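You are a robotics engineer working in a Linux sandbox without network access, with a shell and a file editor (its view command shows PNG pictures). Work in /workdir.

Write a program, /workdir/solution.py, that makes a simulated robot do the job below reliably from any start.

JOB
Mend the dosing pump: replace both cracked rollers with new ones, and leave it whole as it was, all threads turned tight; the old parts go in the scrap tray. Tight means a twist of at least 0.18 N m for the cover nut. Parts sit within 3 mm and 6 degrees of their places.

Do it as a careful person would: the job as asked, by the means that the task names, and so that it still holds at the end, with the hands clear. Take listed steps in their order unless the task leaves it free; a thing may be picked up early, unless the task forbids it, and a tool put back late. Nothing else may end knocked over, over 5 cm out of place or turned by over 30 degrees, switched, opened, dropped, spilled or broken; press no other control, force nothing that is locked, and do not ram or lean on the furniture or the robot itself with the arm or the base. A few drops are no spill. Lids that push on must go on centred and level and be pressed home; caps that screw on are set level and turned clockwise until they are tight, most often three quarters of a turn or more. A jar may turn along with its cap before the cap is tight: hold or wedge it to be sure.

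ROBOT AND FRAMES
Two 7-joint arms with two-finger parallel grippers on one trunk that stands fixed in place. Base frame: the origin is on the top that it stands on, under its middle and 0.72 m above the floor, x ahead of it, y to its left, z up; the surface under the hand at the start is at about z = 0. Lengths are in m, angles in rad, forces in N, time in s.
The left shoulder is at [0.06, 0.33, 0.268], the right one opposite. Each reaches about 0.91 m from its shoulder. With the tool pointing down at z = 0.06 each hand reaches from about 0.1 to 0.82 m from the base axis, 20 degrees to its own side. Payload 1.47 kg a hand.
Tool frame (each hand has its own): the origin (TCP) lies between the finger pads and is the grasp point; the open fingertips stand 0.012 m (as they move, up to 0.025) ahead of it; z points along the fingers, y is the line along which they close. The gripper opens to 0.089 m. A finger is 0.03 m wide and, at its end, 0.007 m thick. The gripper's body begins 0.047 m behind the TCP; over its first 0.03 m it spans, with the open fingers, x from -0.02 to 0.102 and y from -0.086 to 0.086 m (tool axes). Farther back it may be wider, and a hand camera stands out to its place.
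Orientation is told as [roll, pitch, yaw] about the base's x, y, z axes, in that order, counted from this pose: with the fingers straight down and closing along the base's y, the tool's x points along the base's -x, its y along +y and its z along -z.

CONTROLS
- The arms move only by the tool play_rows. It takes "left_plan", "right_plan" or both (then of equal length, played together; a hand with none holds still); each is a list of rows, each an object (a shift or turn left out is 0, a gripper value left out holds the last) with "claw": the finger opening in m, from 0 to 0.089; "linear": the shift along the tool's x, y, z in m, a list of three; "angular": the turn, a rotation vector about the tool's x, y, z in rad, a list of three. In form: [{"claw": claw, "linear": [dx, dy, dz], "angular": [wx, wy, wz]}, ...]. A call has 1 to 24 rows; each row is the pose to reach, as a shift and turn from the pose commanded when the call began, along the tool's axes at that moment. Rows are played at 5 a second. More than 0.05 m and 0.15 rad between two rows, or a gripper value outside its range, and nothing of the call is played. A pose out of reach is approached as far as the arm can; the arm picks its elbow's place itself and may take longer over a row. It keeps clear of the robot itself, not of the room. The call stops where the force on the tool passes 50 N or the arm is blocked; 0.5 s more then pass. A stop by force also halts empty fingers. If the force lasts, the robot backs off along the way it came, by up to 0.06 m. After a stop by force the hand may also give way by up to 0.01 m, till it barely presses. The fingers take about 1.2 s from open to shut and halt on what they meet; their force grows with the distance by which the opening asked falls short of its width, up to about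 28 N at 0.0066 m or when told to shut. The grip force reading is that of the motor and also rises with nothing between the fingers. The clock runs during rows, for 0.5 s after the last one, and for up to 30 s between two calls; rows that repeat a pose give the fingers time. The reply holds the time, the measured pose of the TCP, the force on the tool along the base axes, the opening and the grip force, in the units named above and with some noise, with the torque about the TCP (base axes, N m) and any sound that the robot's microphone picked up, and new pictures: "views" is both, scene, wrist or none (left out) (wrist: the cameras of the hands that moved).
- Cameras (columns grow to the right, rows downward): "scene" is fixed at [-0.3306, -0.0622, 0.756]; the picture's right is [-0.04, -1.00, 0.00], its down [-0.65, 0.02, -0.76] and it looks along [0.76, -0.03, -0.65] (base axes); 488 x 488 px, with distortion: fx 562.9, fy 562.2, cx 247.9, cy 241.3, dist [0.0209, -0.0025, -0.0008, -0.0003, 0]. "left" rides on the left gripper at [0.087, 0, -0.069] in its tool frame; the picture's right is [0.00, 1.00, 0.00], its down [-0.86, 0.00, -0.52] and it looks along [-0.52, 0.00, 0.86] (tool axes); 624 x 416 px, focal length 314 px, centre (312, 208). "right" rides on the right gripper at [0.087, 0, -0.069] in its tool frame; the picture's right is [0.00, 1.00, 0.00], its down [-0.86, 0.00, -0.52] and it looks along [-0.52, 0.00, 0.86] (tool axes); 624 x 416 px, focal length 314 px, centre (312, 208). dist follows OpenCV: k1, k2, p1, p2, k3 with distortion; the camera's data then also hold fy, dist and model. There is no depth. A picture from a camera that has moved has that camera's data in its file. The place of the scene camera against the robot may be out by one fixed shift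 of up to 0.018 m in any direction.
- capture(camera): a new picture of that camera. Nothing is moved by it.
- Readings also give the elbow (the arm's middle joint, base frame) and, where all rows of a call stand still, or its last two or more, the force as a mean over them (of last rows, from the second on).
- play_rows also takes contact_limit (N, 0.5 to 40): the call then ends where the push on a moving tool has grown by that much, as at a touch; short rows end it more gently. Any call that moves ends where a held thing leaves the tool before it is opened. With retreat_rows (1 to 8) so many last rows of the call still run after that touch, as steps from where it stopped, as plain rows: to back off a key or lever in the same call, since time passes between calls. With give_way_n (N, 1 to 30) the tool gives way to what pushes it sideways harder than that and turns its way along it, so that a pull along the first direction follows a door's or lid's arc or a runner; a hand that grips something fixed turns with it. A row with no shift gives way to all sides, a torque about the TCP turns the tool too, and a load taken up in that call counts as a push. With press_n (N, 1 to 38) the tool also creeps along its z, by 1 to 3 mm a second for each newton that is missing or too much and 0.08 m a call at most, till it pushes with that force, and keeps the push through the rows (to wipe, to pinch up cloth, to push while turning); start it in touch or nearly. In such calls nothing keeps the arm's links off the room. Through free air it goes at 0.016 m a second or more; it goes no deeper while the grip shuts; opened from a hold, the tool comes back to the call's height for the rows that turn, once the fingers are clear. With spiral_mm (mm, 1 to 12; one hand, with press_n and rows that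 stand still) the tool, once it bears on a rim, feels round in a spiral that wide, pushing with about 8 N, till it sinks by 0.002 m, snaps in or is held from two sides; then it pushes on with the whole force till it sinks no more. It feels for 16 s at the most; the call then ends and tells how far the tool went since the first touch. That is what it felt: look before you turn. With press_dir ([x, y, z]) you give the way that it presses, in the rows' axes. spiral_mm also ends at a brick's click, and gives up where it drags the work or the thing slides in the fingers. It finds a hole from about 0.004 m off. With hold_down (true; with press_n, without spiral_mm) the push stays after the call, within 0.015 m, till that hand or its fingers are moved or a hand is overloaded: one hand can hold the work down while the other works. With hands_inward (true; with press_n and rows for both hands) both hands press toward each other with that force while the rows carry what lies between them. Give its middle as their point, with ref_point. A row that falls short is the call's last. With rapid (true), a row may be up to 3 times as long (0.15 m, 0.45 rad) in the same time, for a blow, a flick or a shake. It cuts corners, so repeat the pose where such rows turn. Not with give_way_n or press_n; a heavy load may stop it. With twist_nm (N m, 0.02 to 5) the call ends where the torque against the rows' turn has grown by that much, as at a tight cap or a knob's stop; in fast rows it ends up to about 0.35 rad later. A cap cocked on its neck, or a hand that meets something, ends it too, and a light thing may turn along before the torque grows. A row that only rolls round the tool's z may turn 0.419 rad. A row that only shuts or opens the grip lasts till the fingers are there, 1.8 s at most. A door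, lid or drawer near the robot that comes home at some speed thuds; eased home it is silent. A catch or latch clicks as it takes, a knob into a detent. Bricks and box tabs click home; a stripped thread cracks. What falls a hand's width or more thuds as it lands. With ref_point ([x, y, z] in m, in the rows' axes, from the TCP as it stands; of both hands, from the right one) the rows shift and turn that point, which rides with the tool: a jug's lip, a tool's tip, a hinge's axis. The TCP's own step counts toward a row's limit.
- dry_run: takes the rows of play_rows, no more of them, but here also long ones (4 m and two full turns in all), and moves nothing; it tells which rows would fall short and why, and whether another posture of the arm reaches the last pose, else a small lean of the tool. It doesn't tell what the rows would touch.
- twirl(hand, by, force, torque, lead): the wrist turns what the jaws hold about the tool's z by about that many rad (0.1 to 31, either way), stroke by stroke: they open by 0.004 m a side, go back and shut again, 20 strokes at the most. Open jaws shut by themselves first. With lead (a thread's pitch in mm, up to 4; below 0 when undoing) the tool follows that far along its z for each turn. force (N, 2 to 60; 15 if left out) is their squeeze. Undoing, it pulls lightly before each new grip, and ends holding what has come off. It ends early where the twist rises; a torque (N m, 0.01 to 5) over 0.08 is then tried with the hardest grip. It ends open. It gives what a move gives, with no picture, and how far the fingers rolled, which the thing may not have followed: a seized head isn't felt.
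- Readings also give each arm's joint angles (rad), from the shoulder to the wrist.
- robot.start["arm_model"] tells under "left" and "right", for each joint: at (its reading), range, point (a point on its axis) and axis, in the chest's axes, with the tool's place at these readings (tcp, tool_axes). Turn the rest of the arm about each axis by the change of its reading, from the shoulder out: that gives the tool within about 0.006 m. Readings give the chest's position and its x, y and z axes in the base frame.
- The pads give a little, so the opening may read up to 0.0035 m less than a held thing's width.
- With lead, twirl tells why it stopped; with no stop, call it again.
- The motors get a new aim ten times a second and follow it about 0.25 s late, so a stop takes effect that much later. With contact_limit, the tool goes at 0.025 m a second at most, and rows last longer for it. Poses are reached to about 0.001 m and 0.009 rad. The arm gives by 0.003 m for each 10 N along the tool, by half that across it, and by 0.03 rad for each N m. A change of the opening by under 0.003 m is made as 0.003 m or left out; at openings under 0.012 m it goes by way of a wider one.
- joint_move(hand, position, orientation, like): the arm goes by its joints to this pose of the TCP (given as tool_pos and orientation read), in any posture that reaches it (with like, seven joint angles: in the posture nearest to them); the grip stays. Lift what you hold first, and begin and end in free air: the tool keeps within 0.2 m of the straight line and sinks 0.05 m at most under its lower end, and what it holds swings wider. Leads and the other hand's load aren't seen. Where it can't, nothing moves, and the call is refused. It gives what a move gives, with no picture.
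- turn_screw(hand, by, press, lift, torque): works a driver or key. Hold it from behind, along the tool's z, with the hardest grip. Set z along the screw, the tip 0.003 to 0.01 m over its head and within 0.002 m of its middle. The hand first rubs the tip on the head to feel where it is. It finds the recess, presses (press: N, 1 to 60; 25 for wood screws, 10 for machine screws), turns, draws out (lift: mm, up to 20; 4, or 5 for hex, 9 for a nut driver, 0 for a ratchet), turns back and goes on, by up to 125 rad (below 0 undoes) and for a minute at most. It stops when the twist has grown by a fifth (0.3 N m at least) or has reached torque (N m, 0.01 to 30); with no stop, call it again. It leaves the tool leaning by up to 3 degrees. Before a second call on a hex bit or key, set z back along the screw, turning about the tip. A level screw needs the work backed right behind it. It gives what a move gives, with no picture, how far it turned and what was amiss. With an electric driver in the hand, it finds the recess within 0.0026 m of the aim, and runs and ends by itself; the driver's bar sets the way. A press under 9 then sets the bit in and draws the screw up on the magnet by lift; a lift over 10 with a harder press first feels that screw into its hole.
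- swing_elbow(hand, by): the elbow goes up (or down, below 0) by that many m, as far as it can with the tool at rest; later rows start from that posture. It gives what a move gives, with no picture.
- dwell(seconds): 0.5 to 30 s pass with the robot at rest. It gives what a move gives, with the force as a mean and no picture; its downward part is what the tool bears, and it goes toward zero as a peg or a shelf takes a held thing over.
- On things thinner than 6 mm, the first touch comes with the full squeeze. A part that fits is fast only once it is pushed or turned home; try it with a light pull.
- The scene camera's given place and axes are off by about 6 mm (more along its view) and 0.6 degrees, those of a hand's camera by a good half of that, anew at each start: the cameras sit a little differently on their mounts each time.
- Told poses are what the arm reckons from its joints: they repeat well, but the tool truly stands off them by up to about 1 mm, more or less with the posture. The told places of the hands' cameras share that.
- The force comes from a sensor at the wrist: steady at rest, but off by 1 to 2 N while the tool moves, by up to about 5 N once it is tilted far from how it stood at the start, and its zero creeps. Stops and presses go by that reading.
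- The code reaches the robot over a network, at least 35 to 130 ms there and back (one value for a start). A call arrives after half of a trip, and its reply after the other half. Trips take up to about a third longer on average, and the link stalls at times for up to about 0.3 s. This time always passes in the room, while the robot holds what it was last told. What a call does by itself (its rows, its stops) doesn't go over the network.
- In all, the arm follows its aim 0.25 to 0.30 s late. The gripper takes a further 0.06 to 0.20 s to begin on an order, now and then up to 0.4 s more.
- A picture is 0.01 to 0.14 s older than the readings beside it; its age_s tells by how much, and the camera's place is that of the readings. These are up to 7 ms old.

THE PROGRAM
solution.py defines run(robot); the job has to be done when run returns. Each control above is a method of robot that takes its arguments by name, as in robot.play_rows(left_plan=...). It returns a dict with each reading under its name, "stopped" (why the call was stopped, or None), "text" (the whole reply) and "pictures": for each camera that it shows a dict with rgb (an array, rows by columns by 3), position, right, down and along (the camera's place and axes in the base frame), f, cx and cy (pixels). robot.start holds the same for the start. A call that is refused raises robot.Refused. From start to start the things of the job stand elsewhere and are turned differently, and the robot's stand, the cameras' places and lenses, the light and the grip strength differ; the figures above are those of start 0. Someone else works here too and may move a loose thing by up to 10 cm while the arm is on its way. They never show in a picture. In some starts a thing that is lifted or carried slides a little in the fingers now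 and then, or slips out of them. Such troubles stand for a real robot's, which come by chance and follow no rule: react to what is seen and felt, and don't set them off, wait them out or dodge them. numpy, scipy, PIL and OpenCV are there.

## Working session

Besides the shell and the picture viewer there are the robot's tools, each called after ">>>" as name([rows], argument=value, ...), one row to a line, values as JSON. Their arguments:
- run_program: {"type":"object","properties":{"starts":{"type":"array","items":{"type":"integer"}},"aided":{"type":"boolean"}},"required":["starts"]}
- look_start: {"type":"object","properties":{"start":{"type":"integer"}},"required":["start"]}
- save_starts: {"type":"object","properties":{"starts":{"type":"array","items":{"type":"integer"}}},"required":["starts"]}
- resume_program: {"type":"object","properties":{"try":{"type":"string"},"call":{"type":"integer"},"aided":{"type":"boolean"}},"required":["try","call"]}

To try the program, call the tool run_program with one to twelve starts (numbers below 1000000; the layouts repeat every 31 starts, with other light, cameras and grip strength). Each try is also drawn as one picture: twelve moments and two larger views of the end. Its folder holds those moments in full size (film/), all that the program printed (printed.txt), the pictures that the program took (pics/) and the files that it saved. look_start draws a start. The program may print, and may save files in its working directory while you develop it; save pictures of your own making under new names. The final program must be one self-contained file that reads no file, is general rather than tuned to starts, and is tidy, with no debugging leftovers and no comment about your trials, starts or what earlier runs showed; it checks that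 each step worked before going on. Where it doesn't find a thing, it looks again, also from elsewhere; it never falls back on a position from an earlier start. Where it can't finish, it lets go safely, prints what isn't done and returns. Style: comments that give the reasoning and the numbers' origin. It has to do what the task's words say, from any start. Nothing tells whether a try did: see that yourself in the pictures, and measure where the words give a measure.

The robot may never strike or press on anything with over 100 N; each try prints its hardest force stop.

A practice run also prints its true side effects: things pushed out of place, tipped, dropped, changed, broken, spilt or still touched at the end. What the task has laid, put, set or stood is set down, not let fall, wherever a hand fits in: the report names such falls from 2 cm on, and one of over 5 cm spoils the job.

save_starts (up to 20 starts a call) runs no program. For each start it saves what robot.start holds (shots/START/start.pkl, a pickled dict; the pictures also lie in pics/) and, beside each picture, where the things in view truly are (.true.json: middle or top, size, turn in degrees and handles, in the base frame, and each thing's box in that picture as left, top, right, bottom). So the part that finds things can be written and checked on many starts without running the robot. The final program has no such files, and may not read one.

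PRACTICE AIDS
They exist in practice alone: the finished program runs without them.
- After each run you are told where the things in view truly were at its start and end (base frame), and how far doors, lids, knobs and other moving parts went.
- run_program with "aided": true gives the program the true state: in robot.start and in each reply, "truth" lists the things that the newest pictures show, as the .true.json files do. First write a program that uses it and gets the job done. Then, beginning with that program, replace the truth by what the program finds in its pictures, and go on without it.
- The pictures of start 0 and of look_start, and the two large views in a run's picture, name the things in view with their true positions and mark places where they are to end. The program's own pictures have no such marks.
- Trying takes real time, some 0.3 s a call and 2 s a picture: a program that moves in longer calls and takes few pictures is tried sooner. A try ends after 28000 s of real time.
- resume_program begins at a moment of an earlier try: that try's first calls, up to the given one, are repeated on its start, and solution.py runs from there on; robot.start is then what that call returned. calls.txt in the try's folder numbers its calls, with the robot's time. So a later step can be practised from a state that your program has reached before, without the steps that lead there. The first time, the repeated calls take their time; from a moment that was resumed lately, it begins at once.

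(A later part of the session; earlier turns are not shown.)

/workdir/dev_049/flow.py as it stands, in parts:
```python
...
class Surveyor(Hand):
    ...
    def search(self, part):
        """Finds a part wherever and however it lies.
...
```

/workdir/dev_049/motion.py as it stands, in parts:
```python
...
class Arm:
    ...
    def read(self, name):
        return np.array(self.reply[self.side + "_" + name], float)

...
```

```bash
cd /workdir; cat dev/parts.py dev/astray.py dev/bench.py
```

```text
# ---------------------------------------------------------------- the parts and how they are found

TIP = 0.025  # how far the nearly shut fingertips stand ahead of the TCP
MAT = 0.003  # the mat's thickness


class Kind:
    """A kind of thing. Its place is the centre of its top, its heading that of its length.

    half: half length and width of what is seen and gripped (one number: a radius); height: of that;
    hold: the TCP's height over the top in a grip; base: half length, half width and height of a
    body under it; holes: their places along its length, and radii; blind: whether it has a hole in
    its underside alone. The sizes are those of this pump model, in m.
    """

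    def __init__(self, colour, half, height, hold=0.0, base=None, holes=(), blind=False):
        self.colour, self.height, self.hold, self.base, self.blind = colour, height, hold, base, blind
        self.ways_up = (1,) if blind or base else (1, -1)
        self.round = np.isscalar(half)
        self.half = np.broadcast_to(half, 2).astype(float)
        self.width = 2 * self.half[1]
        self.tall = height + (base[2] if base else 0)
        self.radius = half if self.round else float(np.hypot(*(base or half)[:2]))
        self.shape = cylinder(half, height) if self.round else block(*half, height)
        self.spine = np.array([0, 0, height / 2] if self.round else [half[0] / 2, 0, 0])  # where the pads hold it, each way
        # Its outside, which must not hit anything on the way.
        x, y = (base or self.half)[:2]
        self.skin = skin([(-self.tall, -x, x, -y, y), (-height if base else 0, -x, x, -y, y)], 9, self.round).reshape(-1, 3)
        self.outlines = [(self.shape, colour)]
        self.face = [(circle(half, 0) if self.round else block(*half, 0, 0), None)]
        self.face += [(circle(radius, 0) + [along, 0, 0], "dark") for along, radius in holes]
        if holes:  # a white side has the grey of the bench, a green one lies in shadow; top and holes always stand out
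            self.outlines = [(circle(half, 0) if self.round else block(*half, 0, 0), colour)]
            self.outlines += [(circle(radius, 0) + [along, 0, 0], "not " + colour) for along, radius in holes]


# Each hold leaves the fingertips 1 to 3 mm over what lies under the part or, for a roller, beside it.
NUT = Kind("dark", 0.013, 0.018, hold=0.010, blind=True)
COVER = Kind("blue", (0.0275, 0.006), 0.016, hold=0.012, base=(0.063, 0.074, 0.058))
CAP = Kind("red", 0.009, 0.013, hold=0.014, blind=True)
BAR = Kind("green", (0.030, 0.010), 0.010, hold=0.0165, holes=[(-0.0205, 0.0031), (0, 0.0046), (0.0205, 0.0031)])
OLD_ROLLER = Kind("brown", 0.009, 0.024, hold=0.0125)
NEW_ROLLER = Kind("white", 0.009, 0.024, hold=0.0125, holes=[(0, 0.0038)])
TRAY = Kind("red", (0.075, 0.060), 0.030)


class Sighting:
    """Where a thing was seen; share is the part of its outline that lay on an edge of the picture."""

    def __init__(self, top, yaw, share):
        self.top, self.yaw, self.share = top, yaw, share


def settle(view, kind, top, yaw, reaches=(7, 4, 3)):
    """Slides and turns the model at its height until its outlines lie on the picture's edges."""
    start = x = np.array([top[0], top[1], yaw] + [0.0] * len(kind.outlines))
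    # Weak pulls fix what the edges leave free. Each outline may be a little fat or thin all round.
    pulls = np.array([30, 30, 1e3 if kind.round else 1] + [2] * len(kind.outlines))
    for reach in reaches:
        edges = [outline_edges(view, shape, at(x, top[2]), turned(x[2]), tint, reach) for shape, tint in kind.outlines]

        def misses(x):
            return np.concatenate([edge_misses(view, found, at(x, top[2]), turned(x[2])) + fat
                                   for found, fat in zip(edges, x[3:])])

        x = least_squares(lambda x: np.concatenate([misses(x), (x - start) * pulls]), x, loss="soft_l1",
                          f_scale=reach / 6, x_scale=[1e-3, 1e-3, 1e-2] + [1] * len(edges)).x
    in_sight = sum(max(found[3], 0.5 * OUTLINE_POINTS) for found in edges)
    return Sighting(at(x, top[2]), x[2], (np.abs(misses(x)) < 1.0).sum() / in_sight)


def mat_share(view, kind, place):
    """How much of the floor round a thing's foot is the blue mat rather than the grey bench."""
    ring = at(place, 0) + circle(kind.radius + 0.008, 0)
    mat, grey = (view.at_points(view.mask(colour), ring).sum() for colour in ("mat", "white"))
    return mat / max(mat + grey, 1)


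def ring_places(view):
    """Where a white ring of a roller's size, with a dark bore and darker round it, lies at a roller's height."""
    top = NEW_ROLLER.tall + MAT / 2
    steps = np.arange(-0.33, 0.33, 0.001)
    middle = view.on_plane(view.centre - [0, 60], top)
    grid = np.dstack(np.meshgrid(middle[0] + steps, middle[1] + steps, [top]))
    pixel = view.project(grid)
    light = np.log(blurred(view.sample(view.light, pixel), 0.8) + 10)
    ring, outside = ring_values(light, 6.3), ring_values(light, 13)
    score = np.minimum(0.5 * (ring[1] - blurred(light, 1.0)), ring[4] - outside[8])
    score *= (view.sample(view.open & view.mask("white"), pixel) > 0.5) & view.inside(pixel, 6)
    return [grid[row, column] for column, row in peaks(score, 0.04)[:8]]


def sightings(view, kind, floor=None):
    """All things of a kind that stand on the bench in this picture; floor is the height under them, if it is known."""
    guesses = []
    if kind is NEW_ROLLER:
        guesses = [(place, 0.0) for place in ring_places(view)]
    else:
        top = kind.tall + MAT / 2
        # On the mat a nut's top may shine; on the brighter bench its shadow is dark as well.
        colours = ("dark", "black") if kind is NUT else (kind.colour,)
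        for pixels in (blob for colour in colours for blob in view.blobs(view.mask(colour), 25)):
            flat = view.on_plane(pixels, top - kind.height / 2)[:, :2]
            box = cv2.boxPoints(cv2.minAreaRect((flat * 1000).astype(np.float32))) / 1000
            length = max(box[1] - box[0], box[2] - box[1], key=np.linalg.norm)
            place, yaw = at(box.mean(0), top), np.arctan2(length[1], length[0])
            area = cv2.contourArea(cv2.convexHull(view.project(place + kind.shape @ turned(yaw).T).astype(np.float32)))
            if 0.5 * area < len(pixels) < 1.5 * area:
                guesses.append((place, yaw))
    found = []
    for place, yaw in guesses:
        # A pixel covers more ground from afar; the search must not jump to the next edge of a small thing.
        pixels_across = kind.width * view.focal / np.linalg.norm(place - view.place)
        reaches = np.clip(pixels_across * np.array([0.12, 0.07, 0.04]), 2, 10)
        under = MAT * (mat_share(view, kind, place) > 0.33) if floor is None else floor  # the thing hides some of the mat
        top = view.on_plane(view.project(place), kind.tall + under)
        seen = settle(view, kind, top, yaw, reaches)
        if seen.share > (0.8 if kind is NEW_ROLLER else 0.55):  # bolts and print make 0.75 of a roller's outline
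            found.append(seen)
    return found


# ---------------------------------------------------------------- parts that lie anyhow

class Lie(NamedTuple):
    """How a part lies: the middle of what is seen of it, its axes, and how well that suits the pictures (up to 2)."""

    middle: np.ndarray
    axes: np.ndarray
    merit: float = 0.0

    @property
    def tilt(self):
        return np.arccos(np.clip(self.axes[2, 2], -1, 1))

    def points(self, shape, kind):
        """The points of a shape whose origin is the centre of the part's top."""
        return self.middle + (shape + [0, 0, kind.height / 2]) @ self.axes.T

    def floor(self, kind):
        """The height of the part's lowest point or, if it lies on something, of the highest floor: the tray's."""
        return min(self.points(kind.skin, kind)[:, 2].min(), 0.007)

    def upside_down(self):
        return self._replace(axes=self.axes * [1, -1, -1])

    def facing(self, view):
        """The cosine between the part's top and the way to the camera."""
        return self.axes[:, 2] @ (view.place - self.middle) / np.linalg.norm(view.place - self.middle)


def likeness(view, kind):
    """For each pixel, from 0 to 1, how much it has the part's colour."""
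    if kind is not NEW_ROLLER:
        return view.mask(kind.colour).astype(np.float32)
    light = np.log(view.light + 10)  # its lit side is a fifth brighter than the bench, at the least
    return view.mask("white") * np.clip(6 * (light - np.log(view.background(view.light) + 10)), 0, 1)


def patches(view, kind, distance):
    """For each pixel, how much it is the middle of a patch of the part's colour and size that stands by itself."""
    scale = view.focal / distance
    image = blurred(likeness(view, kind) * view.open, 0.5 * scale * np.sqrt(kind.half.prod()))
    return image - ring_values(image, 1.8 * scale * kind.half[0])[9]


def attitudes(kind):
    """Ways that a part may lie, close enough together for a fit to get from one of them to the truth."""
    yaws = lambda count: np.arange(count) * np.pi / count
    if kind.round:
        angles = [(0, 0)] + [(np.pi / 2, yaw) for yaw in yaws(6)] + [(0.7, 2 * yaw) for yaw in yaws(4)]
    else:
        angles = [(tilt, yaw) for tilt in (0, np.pi / 2) for yaw in yaws(8)]
    return [Rot.from_euler("xz", pair).as_matrix() for pair in angles]


class Examination:
    """Works out how a part lies from some pictures of it."""

    def __init__(self, views, kind):
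        self.views, self.kind = views, kind
        self.images = [blurred(likeness(view, kind), 1.5) for view in views]

    def nestled(self, lie):
        """The lie, shifted by up to 12 mm so that most of the body has the part's colour."""
        steps = np.linspace(-0.012, 0.012, 9)
        shifts = np.stack(np.meshgrid(steps, steps, steps), -1).reshape(-1, 3)
        points = shifts[:, None] + 0.1 * lie.middle + 0.9 * lie.points(self.kind.shape[::3], self.kind)
        score = sum(view.sample(image, view.project(points)).mean(1) for view, image in zip(self.views, self.images))
        return lie._replace(middle=lie.middle + shifts[np.argmax(score - 10 * np.linalg.norm(shifts, axis=1))])

    def filled(self, lie):
        """How much more of the part's colour lies within its outline than in a band round it."""
        shares, body = [], [lie.points(self.kind.shape, self.kind)]
        for view, image in zip(self.views, self.images):
            inner, outer = view.covered(body, 0), view.covered(body, 6)
            shares.append((2 * image[inner].sum() - image[outer].sum()) / max(inner.sum(), 1))
        return np.mean(shares)

    def fitted(self, lie, reaches):
        """Shifts and turns the model freely until its outline, and that of an end in sight, lie on the pictures' edges."""
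        kind, half = self.kind, np.array([0, 0, self.kind.height / 2])
        moved = lambda x: (lie.middle + x[:3], Rot.from_rotvec(x[3:]).as_matrix() @ lie.axes)
        for reach in reaches:
            edges = []
            for view in self.views:
                outlines, facing = [(kind.shape + half, None)], lie.facing(view)
                if abs(facing) > 0.3:
                    outlines += [(shape + np.sign(facing) * half, tint) for shape, tint in kind.face]
                edges += [(view, outline_edges(view, shape, lie.middle, lie.axes, tint, reach)) for shape, tint in outlines]
            misses = lambda pose: np.concatenate([edge_misses(view, found, *pose) for view, found in edges])
            x = least_squares(lambda x: np.concatenate([misses(moved(x)), x * [100, 100, 100, 3, 3, 3]]), np.zeros(6),
                              loss="soft_l1", f_scale=reach / 6, x_scale=[1e-3] * 3 + [0.1] * 3, max_nfev=8).x
            lie = Lie(*moved(x))
        share = (np.abs(misses(lie[:2])) < 1.0).sum() / sum(max(found[3], 0.5 * OUTLINE_POINTS) for _, found in edges)
        return lie._replace(merit=share + self.filled(lie))

    def best(self, starts, reach):
        """The best lie that fits from these starts lead to; they may be off by `reach` pixels."""
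        merit = lambda lie: lie.merit
        rough = sorted((self.fitted(lie, (reach, 0.6 * reach)) for lie in starts), key=merit)
        return max((self.fitted(lie, (max(0.5 * reach, 3), 3, 3)) for lie in rough[-4:]), key=merit)

    def hollow(self, lie):
        """From 1 if the top shows a dark hole in its middle to -1 if it is plain; 0 if it is not in sight."""
        votes = [0.0]
        for view in self.views:
            if lie.facing(view) > 0.2:
                middle, rim = (view.at_points(view.light + 5, lie.points(circle(radius, 0), self.kind))
                               for radius in (0.002, 0.7 * self.kind.radius))
                votes.append(np.clip(5 * (0.8 - np.percentile(middle, 30) / np.median(rim)), -1, 1))
        return max(votes, key=abs)

    def top_up(self, lie):
        """Gives the name of top to the closed end of a nut or cap, and to the upper side of any other part."""
        if self.kind.blind:
            wrong = self.hollow(lie) > self.hollow(lie.upside_down())
        else:
            wrong = lie.axes[2, 2] < 0
        return lie.upside_down() if wrong else lie


# ---------------------------------------------------------------- the pump

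class Pump:
    """The pump's frame: its origin lies between the studs, u runs along them and v toward the closed end."""

    STUD, ROTOR, PIN = 0.062, 0.010, 0.0205  # the studs' u, the rotor's v, the roller pins' u
    WALL = 0.39  # its bench stands against a wall, this far behind it
    # The fixed pieces as (u, v, half length, half width, top), mirrored in u: housing, feet, hose tails, tube block,
    # the tube with its wall in four pieces, rotor shaft, pins and studs.
    PIECES = [(0, 0, 0.077, 0.074, 0.051), (0, 0, 0.100, 0.012, 0.012), (0.053, -0.083, 0.005, 0.010, 0.032),
              (0, -0.046, 0.040, 0.007, 0.075), (0.037, -0.012, 0.008, 0.040, 0.070), (0.030, 0.033, 0.008, 0.009, 0.070),
              (0.019, 0.043, 0.008, 0.008, 0.070), (0, 0.047, 0.014, 0.008, 0.070), (0, ROTOR, 0.004, 0.004, 0.096),
              (PIN, ROTOR, 0.003, 0.003, 0.086), (STUD, 0, 0.006, 0.006, 0.121)]

    def __init__(self, place, yaw):
        self.place, self.yaw = np.array(place[:2], float), float(yaw)

    def point(self, u, v, z):
        return at(self.place + u * unit(self.yaw) + v * unit(self.yaw + np.pi / 2), z)

    def local(self, p):
        return (np.asarray(p)[..., :2] - self.place) @ turned(self.yaw)[:2, :2]

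    def from_wall(self, points):
        return self.WALL - self.local(points)[..., 1]

    def owns(self, place):
        """Whether a place lies on the pump's own stretch of the bench; on either side of it lie other jobs' things."""
        u, v = self.local(place)
        return -0.75 < u < 0.25 and abs(v) < self.WALL

    def marks(self):
        """What shows best on the closed pump, as (kind, top, heading): the two nuts and the cover's handle."""
        return [(NUT, self.point(-self.STUD, 0, 0.127), 0.0), (NUT, self.point(self.STUD, 0, 0.127), 0.0),
                (COVER, self.point(0, 0, 0.125), self.yaw + np.pi / 2)]

    def facing(self, views):
        """Above 0 if the frame is the right way round: the black wall bends at +v, the white tube block lies at -v."""
        wall = [(0.044 * np.cos(a), self.ROTOR + 0.044 * np.sin(a), 0.0615) for a in np.linspace(0.6, np.pi - 0.6, 15)]
        tube_block = [(u, -0.0455, 0.075) for u in np.linspace(-0.034, 0.034, 15)]
        score = 0.0
        for view in views:
            light = np.log(view.light + 10)
            for points, sign in ((wall, -1), (tube_block, 1)):
                sides = [np.array([self.point(u, way * v, z) for u, v, z in points]) for way in (1, -1)]
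                if all(view.inside(view.project(side)).all() for side in sides):
                    # Glare on the cover only brightens, so the darker part of the line tells.
                    here, opposite = (np.percentile(view.at_points(light, side), 30) for side in sides)
                    score += sign * (here - opposite)
        return score


def fit_pump(views, pump, mount, mount_play, reaches):
    """Fits the pump's frame, and the camera's mount within `mount_play` times its usual error, to the marks' outlines.

    Seen from opposite sides, an error of the mount shifts the pump in opposite ways; so the two can be told apart.
    Returns the pump, the mount and the least share of a mark's outline that was found.
    """
    x = np.concatenate([pump.place, [pump.yaw], mount, [0.0, 0.0]])
    spread = mount_play * np.array([0.003] * 3 + [0.006] * 3)
    for reach in reaches:
        edges = []
        for view in views:
            view.set_mount(x[3:9])
            edges.append([outline_edges(view, kind.shape, top, turned(yaw), kind.colour, reach)
                          for kind, top, yaw in Pump(x, x[2]).marks()])

        def by_mark(x):
            for view in views:
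                view.set_mount(x[3:9])
            return [np.concatenate([edge_misses(view, found[k], top, turned(yaw)) for view, found in zip(views, edges)])
                    + x[9 + (kind is COVER)] for k, (kind, top, yaw) in enumerate(Pump(x, x[2]).marks())]

        x = least_squares(lambda x: np.concatenate(by_mark(x) + [2 * (x[3:9] - mount) / spread, x[9:]]), x, loss="soft_l1",
                          f_scale=reach / 6, x_scale=[1e-3, 1e-3, 1e-2, *spread / 3, 1, 1]).x
    share = min((np.abs(misses) < 1.5).sum() for misses in by_mark(x)) / (OUTLINE_POINTS * len(views))
    return Pump(x, x[2]), x[3:9], share


def spot_pump(view):
    """The closed pump, roughly and perhaps the wrong way round: a blue handle with a black nut on either side."""
    for pixels in view.blobs(view.mask("blue"), 60)[:3]:
        flat = view.on_plane(pixels, 0.117)[:, :2]
        spreads, ways = np.linalg.eigh(np.cov(flat.T))
        if not 0.04 < np.sqrt(12 * spreads[1]) < 0.08:  # the length of a strip with that spread
            continue
        light = blurred(view.rgb[..., 2], 3)
        guesses = [Pump(flat.mean(0), np.arctan2(ways[1, 0], ways[0, 0]) + d) for d in np.linspace(-0.4, 0.4, 17)]
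        guess = min(guesses, key=lambda p: view.at_points(light, [p.point(u, 0, 0.12) for u in (-p.STUD, p.STUD)]).sum())
        pump, _, share = fit_pump([view], guess, np.zeros(6), 0.3, (7, 4, 3))
        if share > 0.45:
            return pump
    return None


# ---------------------------------------------------------------- what is in the way

# The hand in the tool frame, as the other hand's camera shows it. A finger's y counts from its pad. Knuckles and
# camera are drawn out backward, to take in the room that they sweep on the last 45 mm of the way to a grip.
FINGER = skin([(TIP, -0.015, 0.015, 0, 0.008), (0.008, -0.015, 0.015, 0, 0.012), (-0.008, -0.016, 0.016, 0, 0.018),
               (-0.025, -0.017, 0.017, 0, 0.026), (-0.041, -0.013, 0.013, 0, 0.052), (-0.09, -0.012, 0.012, 0, 0.052)])
PALM = np.vstack([piece.reshape(-1, 3) for piece in (
    skin([(-0.047, -0.024, 0.024, -0.052, 0.052), (-0.06, -0.027, 0.027, -0.057, 0.057),
          (-0.16, -0.04, 0.04, -0.05, 0.05), (-0.22, -0.05, 0.05, -0.05, 0.05)], 9, 0.6),
    skin([(-0.064, 0.088, 0.101, -0.016, 0.016), (-0.08, 0.068, 0.111, -0.016, 0.016),
          (-0.13, 0.036, 0.112, -0.016, 0.016)], 5),
    skin([(-0.081, -0.059, -0.03, -0.019, 0.019), (-0.16, -0.059, -0.03, -0.019, 0.019)], 4))])


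def fingers(opening):
    return [(FINGER + [0, opening / 2, 0]) * [1, side, 1] for side in (-1, 1)]


def finger_bodies(opening):
    """What the hand's camera sees of the fingers, as convex pieces in the tool frame."""
    return [rings[k:k + 2].reshape(-1, 3) for rings in fingers(opening) for k in range(len(rings) - 1)
            if rings[k, 0, 2] > -0.05]


def hand_points(opening):
    return np.vstack([finger.reshape(-1, 3) for finger in fingers(opening)] + [PALM])


class Solid:
    """An upright block with rounded corners that reaches from the bench up to `top`."""

    def __init__(self, top, yaw, half, rounding=0.0):
        self.top, self.yaw, self.half, self.rounding = np.array(top, float), yaw, np.array(half[:2], float), rounding

    @property
    def height(self):
        return self.top[2]

    def beside(self, points):
        """Level distance of points from its sides; below 0 inside."""
        out = np.abs((points[..., :2] - self.top[:2]) @ turned(self.yaw)[:2, :2]) - self.half + self.rounding
        return np.linalg.norm(np.maximum(out, 0), axis=-1) + np.minimum(out.max(-1), 0) - self.rounding

    def distance(self, points):
        beside, above = self.beside(points), points[..., 2] - self.top[2]
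        return np.hypot(np.maximum(beside, 0), np.maximum(above, 0)) + np.minimum(np.maximum(beside, above), 0)

    def corners(self):
        return self.top + block(*self.half, self.top[2], 0) @ turned(self.yaw).T


class Foot(Solid):
    """The foot of an arm. The robot keeps the hand 70 mm from its axis round a height of 52 mm, and 62 mm farther up."""

    RADIUS, FLANGE = 0.063, 0.012

    def __init__(self, place):
        super().__init__(at(place, 0.6), 0, (self.RADIUS,) * 2, self.RADIUS)
        self.flange = Solid(at(place, self.FLANGE), 0, self.half, self.RADIUS)

    def distance(self, points):
        z = points[..., 2]
        return np.hypot(self.beside(points) + self.RADIUS, np.maximum(0.052 - z, 0)) - np.interp(z, (0.07, 0.09), (0.070, 0.062))


class BenchMap:
    """The bench round the robot in 5 mm cells: where it was seen bare, and where something unknown stands."""

    CELL, LOW, HIGH = 0.005, np.array([-0.2, -0.7]), np.array([0.9, 0.8])
    height = 0.28  # that of the highest thing on it

    def __init__(self, views, solids, pump):
        xs, ys = (np.arange(low, high, self.CELL) for low, high in zip(self.LOW, self.HIGH))
        self.cells = np.dstack(np.meshgrid(xs, ys, [0.0]))
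        seen, mat, grey, top = np.zeros((4,) + self.cells.shape[:2], bool)
        for view in views:
            pixel = view.project(self.cells)
            sight = view.open & ~view.covered([solid.corners() for solid in solids], 5)
            valid = view.inside(pixel, 5) & (view.sample(sight, pixel) > 0.9)
            valid &= np.linalg.norm(self.cells - view.place, axis=2) < 0.7
            seen |= valid
            for cells, pixels in zip((mat, grey, top), view.bare_bench()):
                cells |= valid & (view.sample(pixels, pixel) > 0.9)
        # Thin lines, as the mat's edge, and specks are no obstacle.
        coarse = lambda mask, how: cv2.morphologyEx(mask.astype(np.uint8), how, disc(4)) > 0
        free, clutter = coarse(mat | top, cv2.MORPH_CLOSE), coarse(seen & ~mat & ~grey, cv2.MORPH_OPEN)
        self.floor, self.room, self.in_clutter = MAT * coarse(mat, cv2.MORPH_CLOSE), self.depth(free), self.depth(clutter)
        self.even_room = np.maximum(self.depth(mat & ~top), self.depth(top & ~mat))
        # Behind the pump stands the leaflet, whose blank margin looks like bench: there only the surely bare counts as free.
        doubtful = (pump.local(self.cells)[..., 1] > 0.1) & ~free
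        doubtful &= np.min([solid.beside(self.cells) for solid in solids], axis=0) > 0.03
        unknown = clutter | coarse(doubtful, cv2.MORPH_OPEN)
        self.in_unknown = self.depth(unknown) - self.depth(~unknown)

    def depth(self, mask):
        return cv2.distanceTransform(mask.astype(np.uint8), cv2.DIST_L2, 5) * self.CELL

    def least_under(self, image, foot):
        """For each cell, the image's least value under a solid that stands there."""
        count = int(np.hypot(*foot.half) / self.CELL) + 1
        steps = np.arange(-count, count + 1) * self.CELL
        return cv2.erode(image.astype(np.float32), (foot.beside(np.dstack(np.meshgrid(steps, steps))) < 0).astype(np.uint8))

    def look_up(self, image, points):
        index = np.round((np.asarray(points)[..., :2] - self.LOW) / self.CELL).astype(int)
        return image[np.clip(index[..., 1], 0, image.shape[0] - 1), np.clip(index[..., 0], 0, image.shape[1] - 1)]

    def distance(self, points):
        """Distance from unknown things, taken to rise twice as steeply as they go in (a propped card: 1.4)."""
        slope = (points[..., 2] - 0.02 - 2 * self.look_up(self.in_unknown, points)) / np.sqrt(5)
        return np.maximum(slope, points[..., 2] - self.height)
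```

```bash
cd /workdir; cat dev/debug.py dev/drop.py dev/drop2.py; grep -n "" runs/050_start349/calls.txt | sed -n 270,330p | cut -c1-220
```

```text
# ---- practice only: logging and hard limits on a try ----
import time as _time, traceback as _tb, json as _json
GUARD_N,GUARD_S=globals().get('GUARD_N',900),globals().get('GUARD_S',1800)
class _Abort(BaseException): pass
_S={'t':0,'n':0,'truth':{},'dry':0,'pic':0,'m':None}
def _log(*a): print('[%d %.0fs]'%(_S['n'],_S['t']),*a)
def _r(x,k=1000,d=1): return np.round(np.asarray(x,float)*k,d).tolist()
import os as _os, random as _random
_START=int((re.findall(r'start(\d+)',_os.getcwd()) or [0])[0]); _RND=_random.Random(_START)
DROP=globals().get('DROP',lambda part,n,rnd:False)   # whether the n-th carry of this part is dropped
def _maybe_drop(kw):
    m=_S['m']; part=getattr(m,'held',None)
    if not part or 'press_n' in kw: return False
    key=[x for x in kw if 'plan' in x][0]; rows=kw[key]; c=_S.get('carry')
    if c is None or c['grip'] is not part.held_axes: c=_S['carry']={'grip':part.held_axes,'z':m.arm.aim[2],'left':None}
    for j,row in enumerate(rows):
        z=(m.arm.aim+m.arm.aim_axes@np.array(row.get('linear',[0,0,0.])))[2]
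        if c['left'] is None and z>c['z']+0.03:
            part.carries=getattr(part,'carries',0)+1
            c['left']=_RND.randint(0,14) if DROP(part,part.carries,_RND) else 1e9
        if c['left'] is not None:
            c['left']-=1
            if c['left']<0:
                c['left']=1e9; rows=[dict(r) for r in (rows+rows[-1:]*4)[:min(j+5,24)]]
                for r in rows[j:]: r['claw']=min(m.arm.width+0.012,0.089)
                kw[key]=rows; _log('  TESTDROP',part.name,'z',_r(z)); return True
    return False
class _Guard:
    def __init__(s,robot,calls,secs):
        s._r=robot; s._calls=calls; s._end=_time.time()+secs; s.start=robot.start; s.Refused=robot.Refused
    def __getattr__(s,k):
        f=getattr(s._r,k)
        def g(*a,**kw):
            _S['n']+=1
            if _S['n']>s._calls or _time.time()>s._end: raise _Abort()
            dropped=k=='play_rows' and _maybe_drop(kw)
            try:
                r=f(*a,**kw)
                if dropped:
                    _S['n']+=1; key=[x for x in kw if 'plan' in x][0]; r=f(**{key:[{'claw':0.0}]}); r['stopped']='test drop'
            except s.Refused as e: _log('REFUSED',k,e); raise
            _S['t']=r.get('t',_S['t'])
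            if 'truth' in r and k=='capture': _S['truth']=r['truth']
            if k=='dry_run':
                _S['dry']+=1
                if 'short' in r['text']: _log('  dry',len(list(kw.values())[0]),r['text'][26:190])
            elif k=='capture':
                m=_S['m']; _log('  pic',_json.dumps({'p':_r(m.arm.pose.place,1,4),'o':_r(m.arm.read('orientation'),1,3),'w':m.arm.width}))
            else:
                if k in('swing_elbow','joint_move'): _log('  ',k,r[kw['hand']+'_joint angles'])
                for l in r['text'].split('\n'):
                    if 'leant' in l: print('LEANT',_S['n'],l)
                for sd in ('left','right'):
                    if sd+'_elbow' in r and r[sd+'_elbow'][2]<_S.get('elbow',(9,))[0]: _S['elbow']=(r[sd+'_elbow'][2],sd,_S['n'])
                sd=_S['m'].arm.side; t=r['text']; heard=[l for l in t.split('\n') if 'heard' in l or 'reach' in l]
                if r['stopped'] or heard: _log('  ',k,{a:b for a,b in kw.items() if 'plan' not in a},str(r['stopped'])[:75 if 'as much as' in str(r['stopped']) else 200],heard,'p',_r(r[sd+'_tool_pos']),'F',r[sd+'_contact_force'],'w',r[sd+'_grip_width'])
            return r
        return g
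_NAME={'nut':'cover nut','cover':'pump cover','rotor cap':'rotor cap','rotor bar':'rotor bar','cracked roller':'cracked roller','new roller':'roller','scrap tray':'scrap tray'}
def _true(part,top=None):
    top=part.top if top is None else top
    T=[t for t in _S['truth'] if t['name']==_NAME[part.name]]
    if not T: return 'no truth'
    t=min(T,key=lambda t:np.linalg.norm(np.array(t['centre'][:2])-top[:2]))
    return 'err %s tilt %s dyaw %.0f'%(_r(top-at(t['centre'],t['foot_top_z'][1])),t['tilt'],np.degrees(wrap(2*(part.yaw-np.radians(t['yaw'])+(np.pi/2 if part.kind in(COVER,TRAY) else 0)))/2))
def _wrap(cls,name,post=None,pre=True):
    f=getattr(cls,name,None)
    if f is None: return
    def g(self,*a,**kw):
        if pre: _log(name,*[x.name for x in a if isinstance(x,Part)])
        try: r=f(self,*a,**kw)
        except Failure as e:
            if pre: _log(' FAIL',name,e)
            raise
        if post:
            try: o=post(self,r,*a)
            except Exception as e: o='logerr %r'%e
            if not isinstance(o,str) or o: _log(' ',name,'->',str(o).replace('np.float64',''))
        return r
    setattr(cls,name,g)
def _pumperr(m,r,*a):
    T=[t for t in _S['truth'] if t['name']=='pump cover']
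    return _r(m.pump.place),round(m.pump.yaw,3),'err',[(_r(m.pump.place-t['centre'][:2]),round(wrap(m.pump.yaw-np.radians(t['yaw'])),3)) for t in T],'mount',_r(m.arm.mount,1,4),'gains',_r(m.arm.gains,1,3),m.arm.side
_wrap(Mechanic,'find_pump',_pumperr); _wrap(Mechanic,'measure_pump',_pumperr)
_wrap(Mechanic,'park',lambda m,r,a:(a.side,_r(a.pose.place),a.read('joint angles').tolist()))
_wrap(Mechanic,'survey',lambda m,r:[(_r(p.top,1000,0),_true(p)) for p in [m.tray]+m.new_rollers])
_wrap(Mechanic,'recognise',lambda m,r,p,v:(r,_r(p.top),_true(p)),False)
_wrap(Mechanic,'approach',lambda m,r,*a:(_r(r[0],1000,0),round(np.degrees(wrap(r[1]))),round(r[2],2),round(r[3],2),'room',_r(np.ravel(m.room([r],hand_points(m.arm.width),_S.get('skip'))),1000,0),'q',m.arm.read('joint angles').round(1).tolist()),False)
_settle=settle
def settle(view,kind,top,yaw,reaches=(7,4,3)):
    import sys
    r=_settle(view,kind,top,yaw,reaches); fn=sys._getframe(1).f_code.co_name
    if fn!='sightings':
        p=sys._getframe(1).f_locals.get('part'); p=_S['m'].tray if kind is TRAY else p
        _log('  seen',fn,_r(r.top-top),round(r.share,2),_true(p,top) if p else '')
    return r
_wrap(Mechanic,'close_on',lambda m,r,p,*a:(_r(p.offset),_true(p),m.arm.width) if p.kind is not NUT or p.top[2]<.05 else '',False)
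_wrap(Mechanic,'free_spots',lambda m,r,p:[(_r(a[:2],1000,0),round(np.degrees(b))) for a,b,c in r[:3]],False)
#,lambda m,r:m.read('joint angles').round(1).tolist() if 'elbow' in m.reply['text'][:60] else '',False)
_wrap(Mechanic,'lower',lambda m,r,*a:(_r(r),'F',m.arm.read('contact_force').tolist()),False)
_wrap(Mechanic,'reach_for',lambda m,r,*a:_r(r,1,2),False)
_wrap(Mechanic,'wind_up',lambda m,r,*a:(r,round(a[2],2),_r(a[3],1,2),_r(m.arm.pose.place),_r(a[0].top[2])),False)
_wrap(Arm,'roll',lambda m,r,*a:(round(r,2),'z',_r(m.pose.place[2]),'F',m.read('contact_force').tolist(),'T',m.read('ft_torque')[2],'w',m.width) if m.width<0.03 and abs(r)>.16 else '',False)
for _n in ('search','take_out','pick_up','lay_aside','scrap','put_in','fetch','unscrew','tighten','leave','gather','make_room','prise_out'): _wrap(Mechanic,_n)
_wrap(Mechanic,'examine',lambda m,r,p,v,ray:(len(v),_r(r.middle,1000,0),'tilt',round(np.degrees(r.tilt)),'merit',round(r.merit,2),_true(p,r.middle)),False)
_wrap(Mechanic,'suspects',lambda m,r,p,v:[(_r(l,1000,0),round(q,2)) for q,l,_ in r[:4]],False)
_wrap(Mechanic,'search',lambda m,r,p:(p.where,_r(p.place)),False)
_wrap(Mechanic,'tight_grips',lambda m,r,p,ps,w,o,l:(w,o,len(r),_r(m.margins(p,r[:5],w,o)) if r else ''),False)
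_rk=Mechanic.ranked
def _rk2(self,c,o,skip=None,**k):
    _S['skip']=skip; t=_time.process_time(); r=_rk(self,c,o,skip,**k); _log('  ranked',len(r),'of',len(c),'%.1f s'%(_time.process_time()-t)); return r
Mechanic.ranked=_rk2
def _att(self,step,*a):
    def s(*a):
        try: return step(*a)
        except (Failure,self.robot.Refused): raise
        except Exception: print('CRASH',_tb.format_exc()); raise
    return _att0(self,s,*a)
_att0=Mechanic.attempt; Mechanic.attempt=_att
_init=Mechanic.__init__
def _i(self,robot): _init(self,robot); _S['m']=self
Mechanic.__init__=_i
_run=run
def run(robot):
    import signal,sys,io
    def _al(*a): raise _Abort()
    try:
        signal.signal(signal.SIGALRM,_al); signal.alarm(GUARD_S+120)
    except Exception as e: print('no alarm',e)
    t=_time.time(); out=sys.stdout; buf=open('log.txt','w',buffering=1); sys.stdout=buf
    try: _run(_Guard(robot,GUARD_N,GUARD_S))
    except _Abort: print('GUARD ABORT')
    except Exception: print('CRASH',_tb.format_exc())
    sys.stdout=out; buf.close()
    L=open('log.txt').read().split('\n')
    key=[l[:170] for l in L if not l.startswith('[') and l]
    print('\n'.join(key[-10:])); print('calls %d dry %d robot %.0f s wall %.0f s'%(_S['n'],_S['dry'],_S['t'],_time.time()-t),'elbow',_S.get('elbow'))
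GUARD_N,GUARD_S=1300,1700
def DROP(part,n,rnd): return n<=2 and rnd.random()<0.2
GUARD_N,GUARD_S=1300,2400
def DROP(part,n,rnd): return n<=2 and rnd.random()<0.2
270:270 488.1 s dry_run
271:271 490.7 s play_rows
272:272 494.6 s swing_elbow
273:273 494.8 s dry_run
274:274 495.0 s dry_run
275:275 495.1 s dry_run
276:276 500.6 s play_rows
277:277 503.0 s play_rows
278:278 504.5 s play_rows
279:279 505.5 s play_rows
280:280 506.7 s play_rows
281:281 508.0 s play_rows
282:282 508.1 s dry_run
283:283 508.9 s play_rows
284:284 509.1 s dry_run
285:285 509.4 s dry_run
286:286 509.5 s dry_run
287:287 509.8 s dry_run
288:288 510.1 s dry_run
289:289 510.4 s dry_run
290:290 510.6 s dry_run
291:291 510.9 s dry_run
292:292 511.3 s dry_run
293:293 511.5 s dry_run
294:294 511.8 s dry_run
295:295 512.1 s dry_run
296:296 512.2 s dry_run
297:297 512.5 s dry_run
298:298 512.8 s dry_run
299:299 513.1 s dry_run
300:300 513.4 s dry_run
301:301 513.8 s dry_run
302:302 513.9 s dry_run
303:303 514.0 s dry_run
304:304 514.2 s dry_run
305:305 514.4 s dry_run
306:306 514.7 s dry_run
307:307 515.0 s dry_run
308:308 515.3 s dry_run
309:309 515.4 s dry_run
310:310 515.6 s dry_run
311:311 516.0 s dry_run
312:312 516.3 s dry_run
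313:313 516.6 s dry_run
314:314 516.9 s dry_run
315:315 517.0 s dry_run
316:316 517.3 s dry_run
317:317 517.7 s dry_run
318:318 518.0 s dry_run
319:319 518.3 s dry_run
320:320 518.6 s dry_run
321:321 519.5 s swing_elbow
322:322 522.5 s play_rows
323:323 523.4 s play_rows
324:324 524.3 s play_rows
325:325 525.2 s play_rows
326:326 529.4 s joint_move
327:327 532.2 s play_rows
328:328 532.3 s dry_run
329:329 532.5 s dry_run
330:330 532.5 s dry_run
```

```bash
cd /workdir; python3 - <<'E'
import pickle,glob,numpy as np,re
s=pickle.load(open(sorted(glob.glob('shots/*/start.pkl'))[0],'rb'))
for sd in('left','right'):
    m=s['arm_model'][sd]
    print(sd); 
    for k in m: print(' ',k,np.round(np.array(m[k],float),3).tolist())
for f in sorted(glob.glob('runs/04[4-9]_*/log.txt')+glob.glob('runs/050_*/log.txt')):
    L=open(f).read().split('\n'); out=[]; slipped=False
    for l in L:
        if 'TESTDROP' in l or 'slipped' in l: slipped=True
        m=re.search(r"approach -> \((\[.*?\]), (-?\d+), \(?(-?[\d.]+)\)?, \(?(-?[\d.]+)\)?, 'room'.*'q', (\[.*\])",l)
        if m and not slipped:
            q=eval(m.group(5))
            if q[5]<0.25 or abs(q[4])>1.3: out.append((l.split(']')[0],m.group(1),m.group(2),m.group(3),q[4],q[5]))
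    if out: print(f[5:17],int(f[14:17])%31,out)
E
```

```text
left
  at [0.781, -0.039, 0.184, 1.566, 0.012, 1.615, -2.18]
  range [[-3.054, 3.054], [-2.025, 2.059], [-3.054, 3.054], [-0.052, 3.159], [-3.054, 3.054], [-1.658, 3.107], [-3.054, 3.054]]
  point [[0.06, 0.33, 0.0], [0.06, 0.33, 0.0], [0.052, 0.338, 0.293], [0.082, 0.295, 0.295], [0.274, 0.016, 0.387], [0.274, 0.016, 0.387], [0.317, -0.047, 0.29]]
  axis [[0.0, 0.0, -1.0], [0.704, 0.71, 0.0], [0.027, -0.027, -0.999], [0.822, 0.57, 0.007], [-0.569, 0.821, -0.043], [0.822, 0.569, -0.005], [0.005, 0.002, 1.0]]
  slides [0.0, 0.0, 0.0, 0.0, 0.0, 0.0, 0.0]
  tcp [0.316, -0.047, 0.14]
  tool_axes [[-1.0, 0.003, 0.005], [0.003, 1.0, -0.002], [-0.005, -0.002, -1.0]]
right
  at [-1.103, -0.385, 0.505, 1.954, 0.183, 1.529, 2.505]
  range [[-3.054, 3.054], [-2.025, 2.059], [-3.054, 3.054], [-0.052, 3.159], [-3.054, 3.054], [-1.658, 3.107], [-3.054, 3.054]]
  point [[0.06, -0.33, 0.0], [0.06, -0.33, 0.0], [0.01, -0.232, 0.272], [0.052, -0.258, 0.289], [0.338, -0.452, 0.351], [0.338, -0.452, 0.351], [0.399, -0.498, 0.254]]
  axis [[0.0, 0.0, 1.0], [0.892, 0.451, 0.0], [-0.169, 0.335, 0.927], [0.578, 0.795, -0.182], [0.803, -0.594, -0.042], [0.594, 0.804, -0.0], [-0.001, -0.0, -1.0]]
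  slides [0.0, 0.0, 0.0, 0.0, 0.0, 0.0, 0.0]
  tcp [0.399, -0.498, 0.104]
  tool_axes [[-1.0, 0.0, 0.001], [0.0, 1.0, -0.0], [-0.001, -0.0, -1.0]]
044_start251 3 [('[128 255s', '[95.0, -155.0, 86.0]', '60', '0.0', -1.5, 1.8)]
049_start329 19 [('[175 349s', '[113.0, -215.0, 33.0]', '110', '0.5', -1.4, 0.3)]
```

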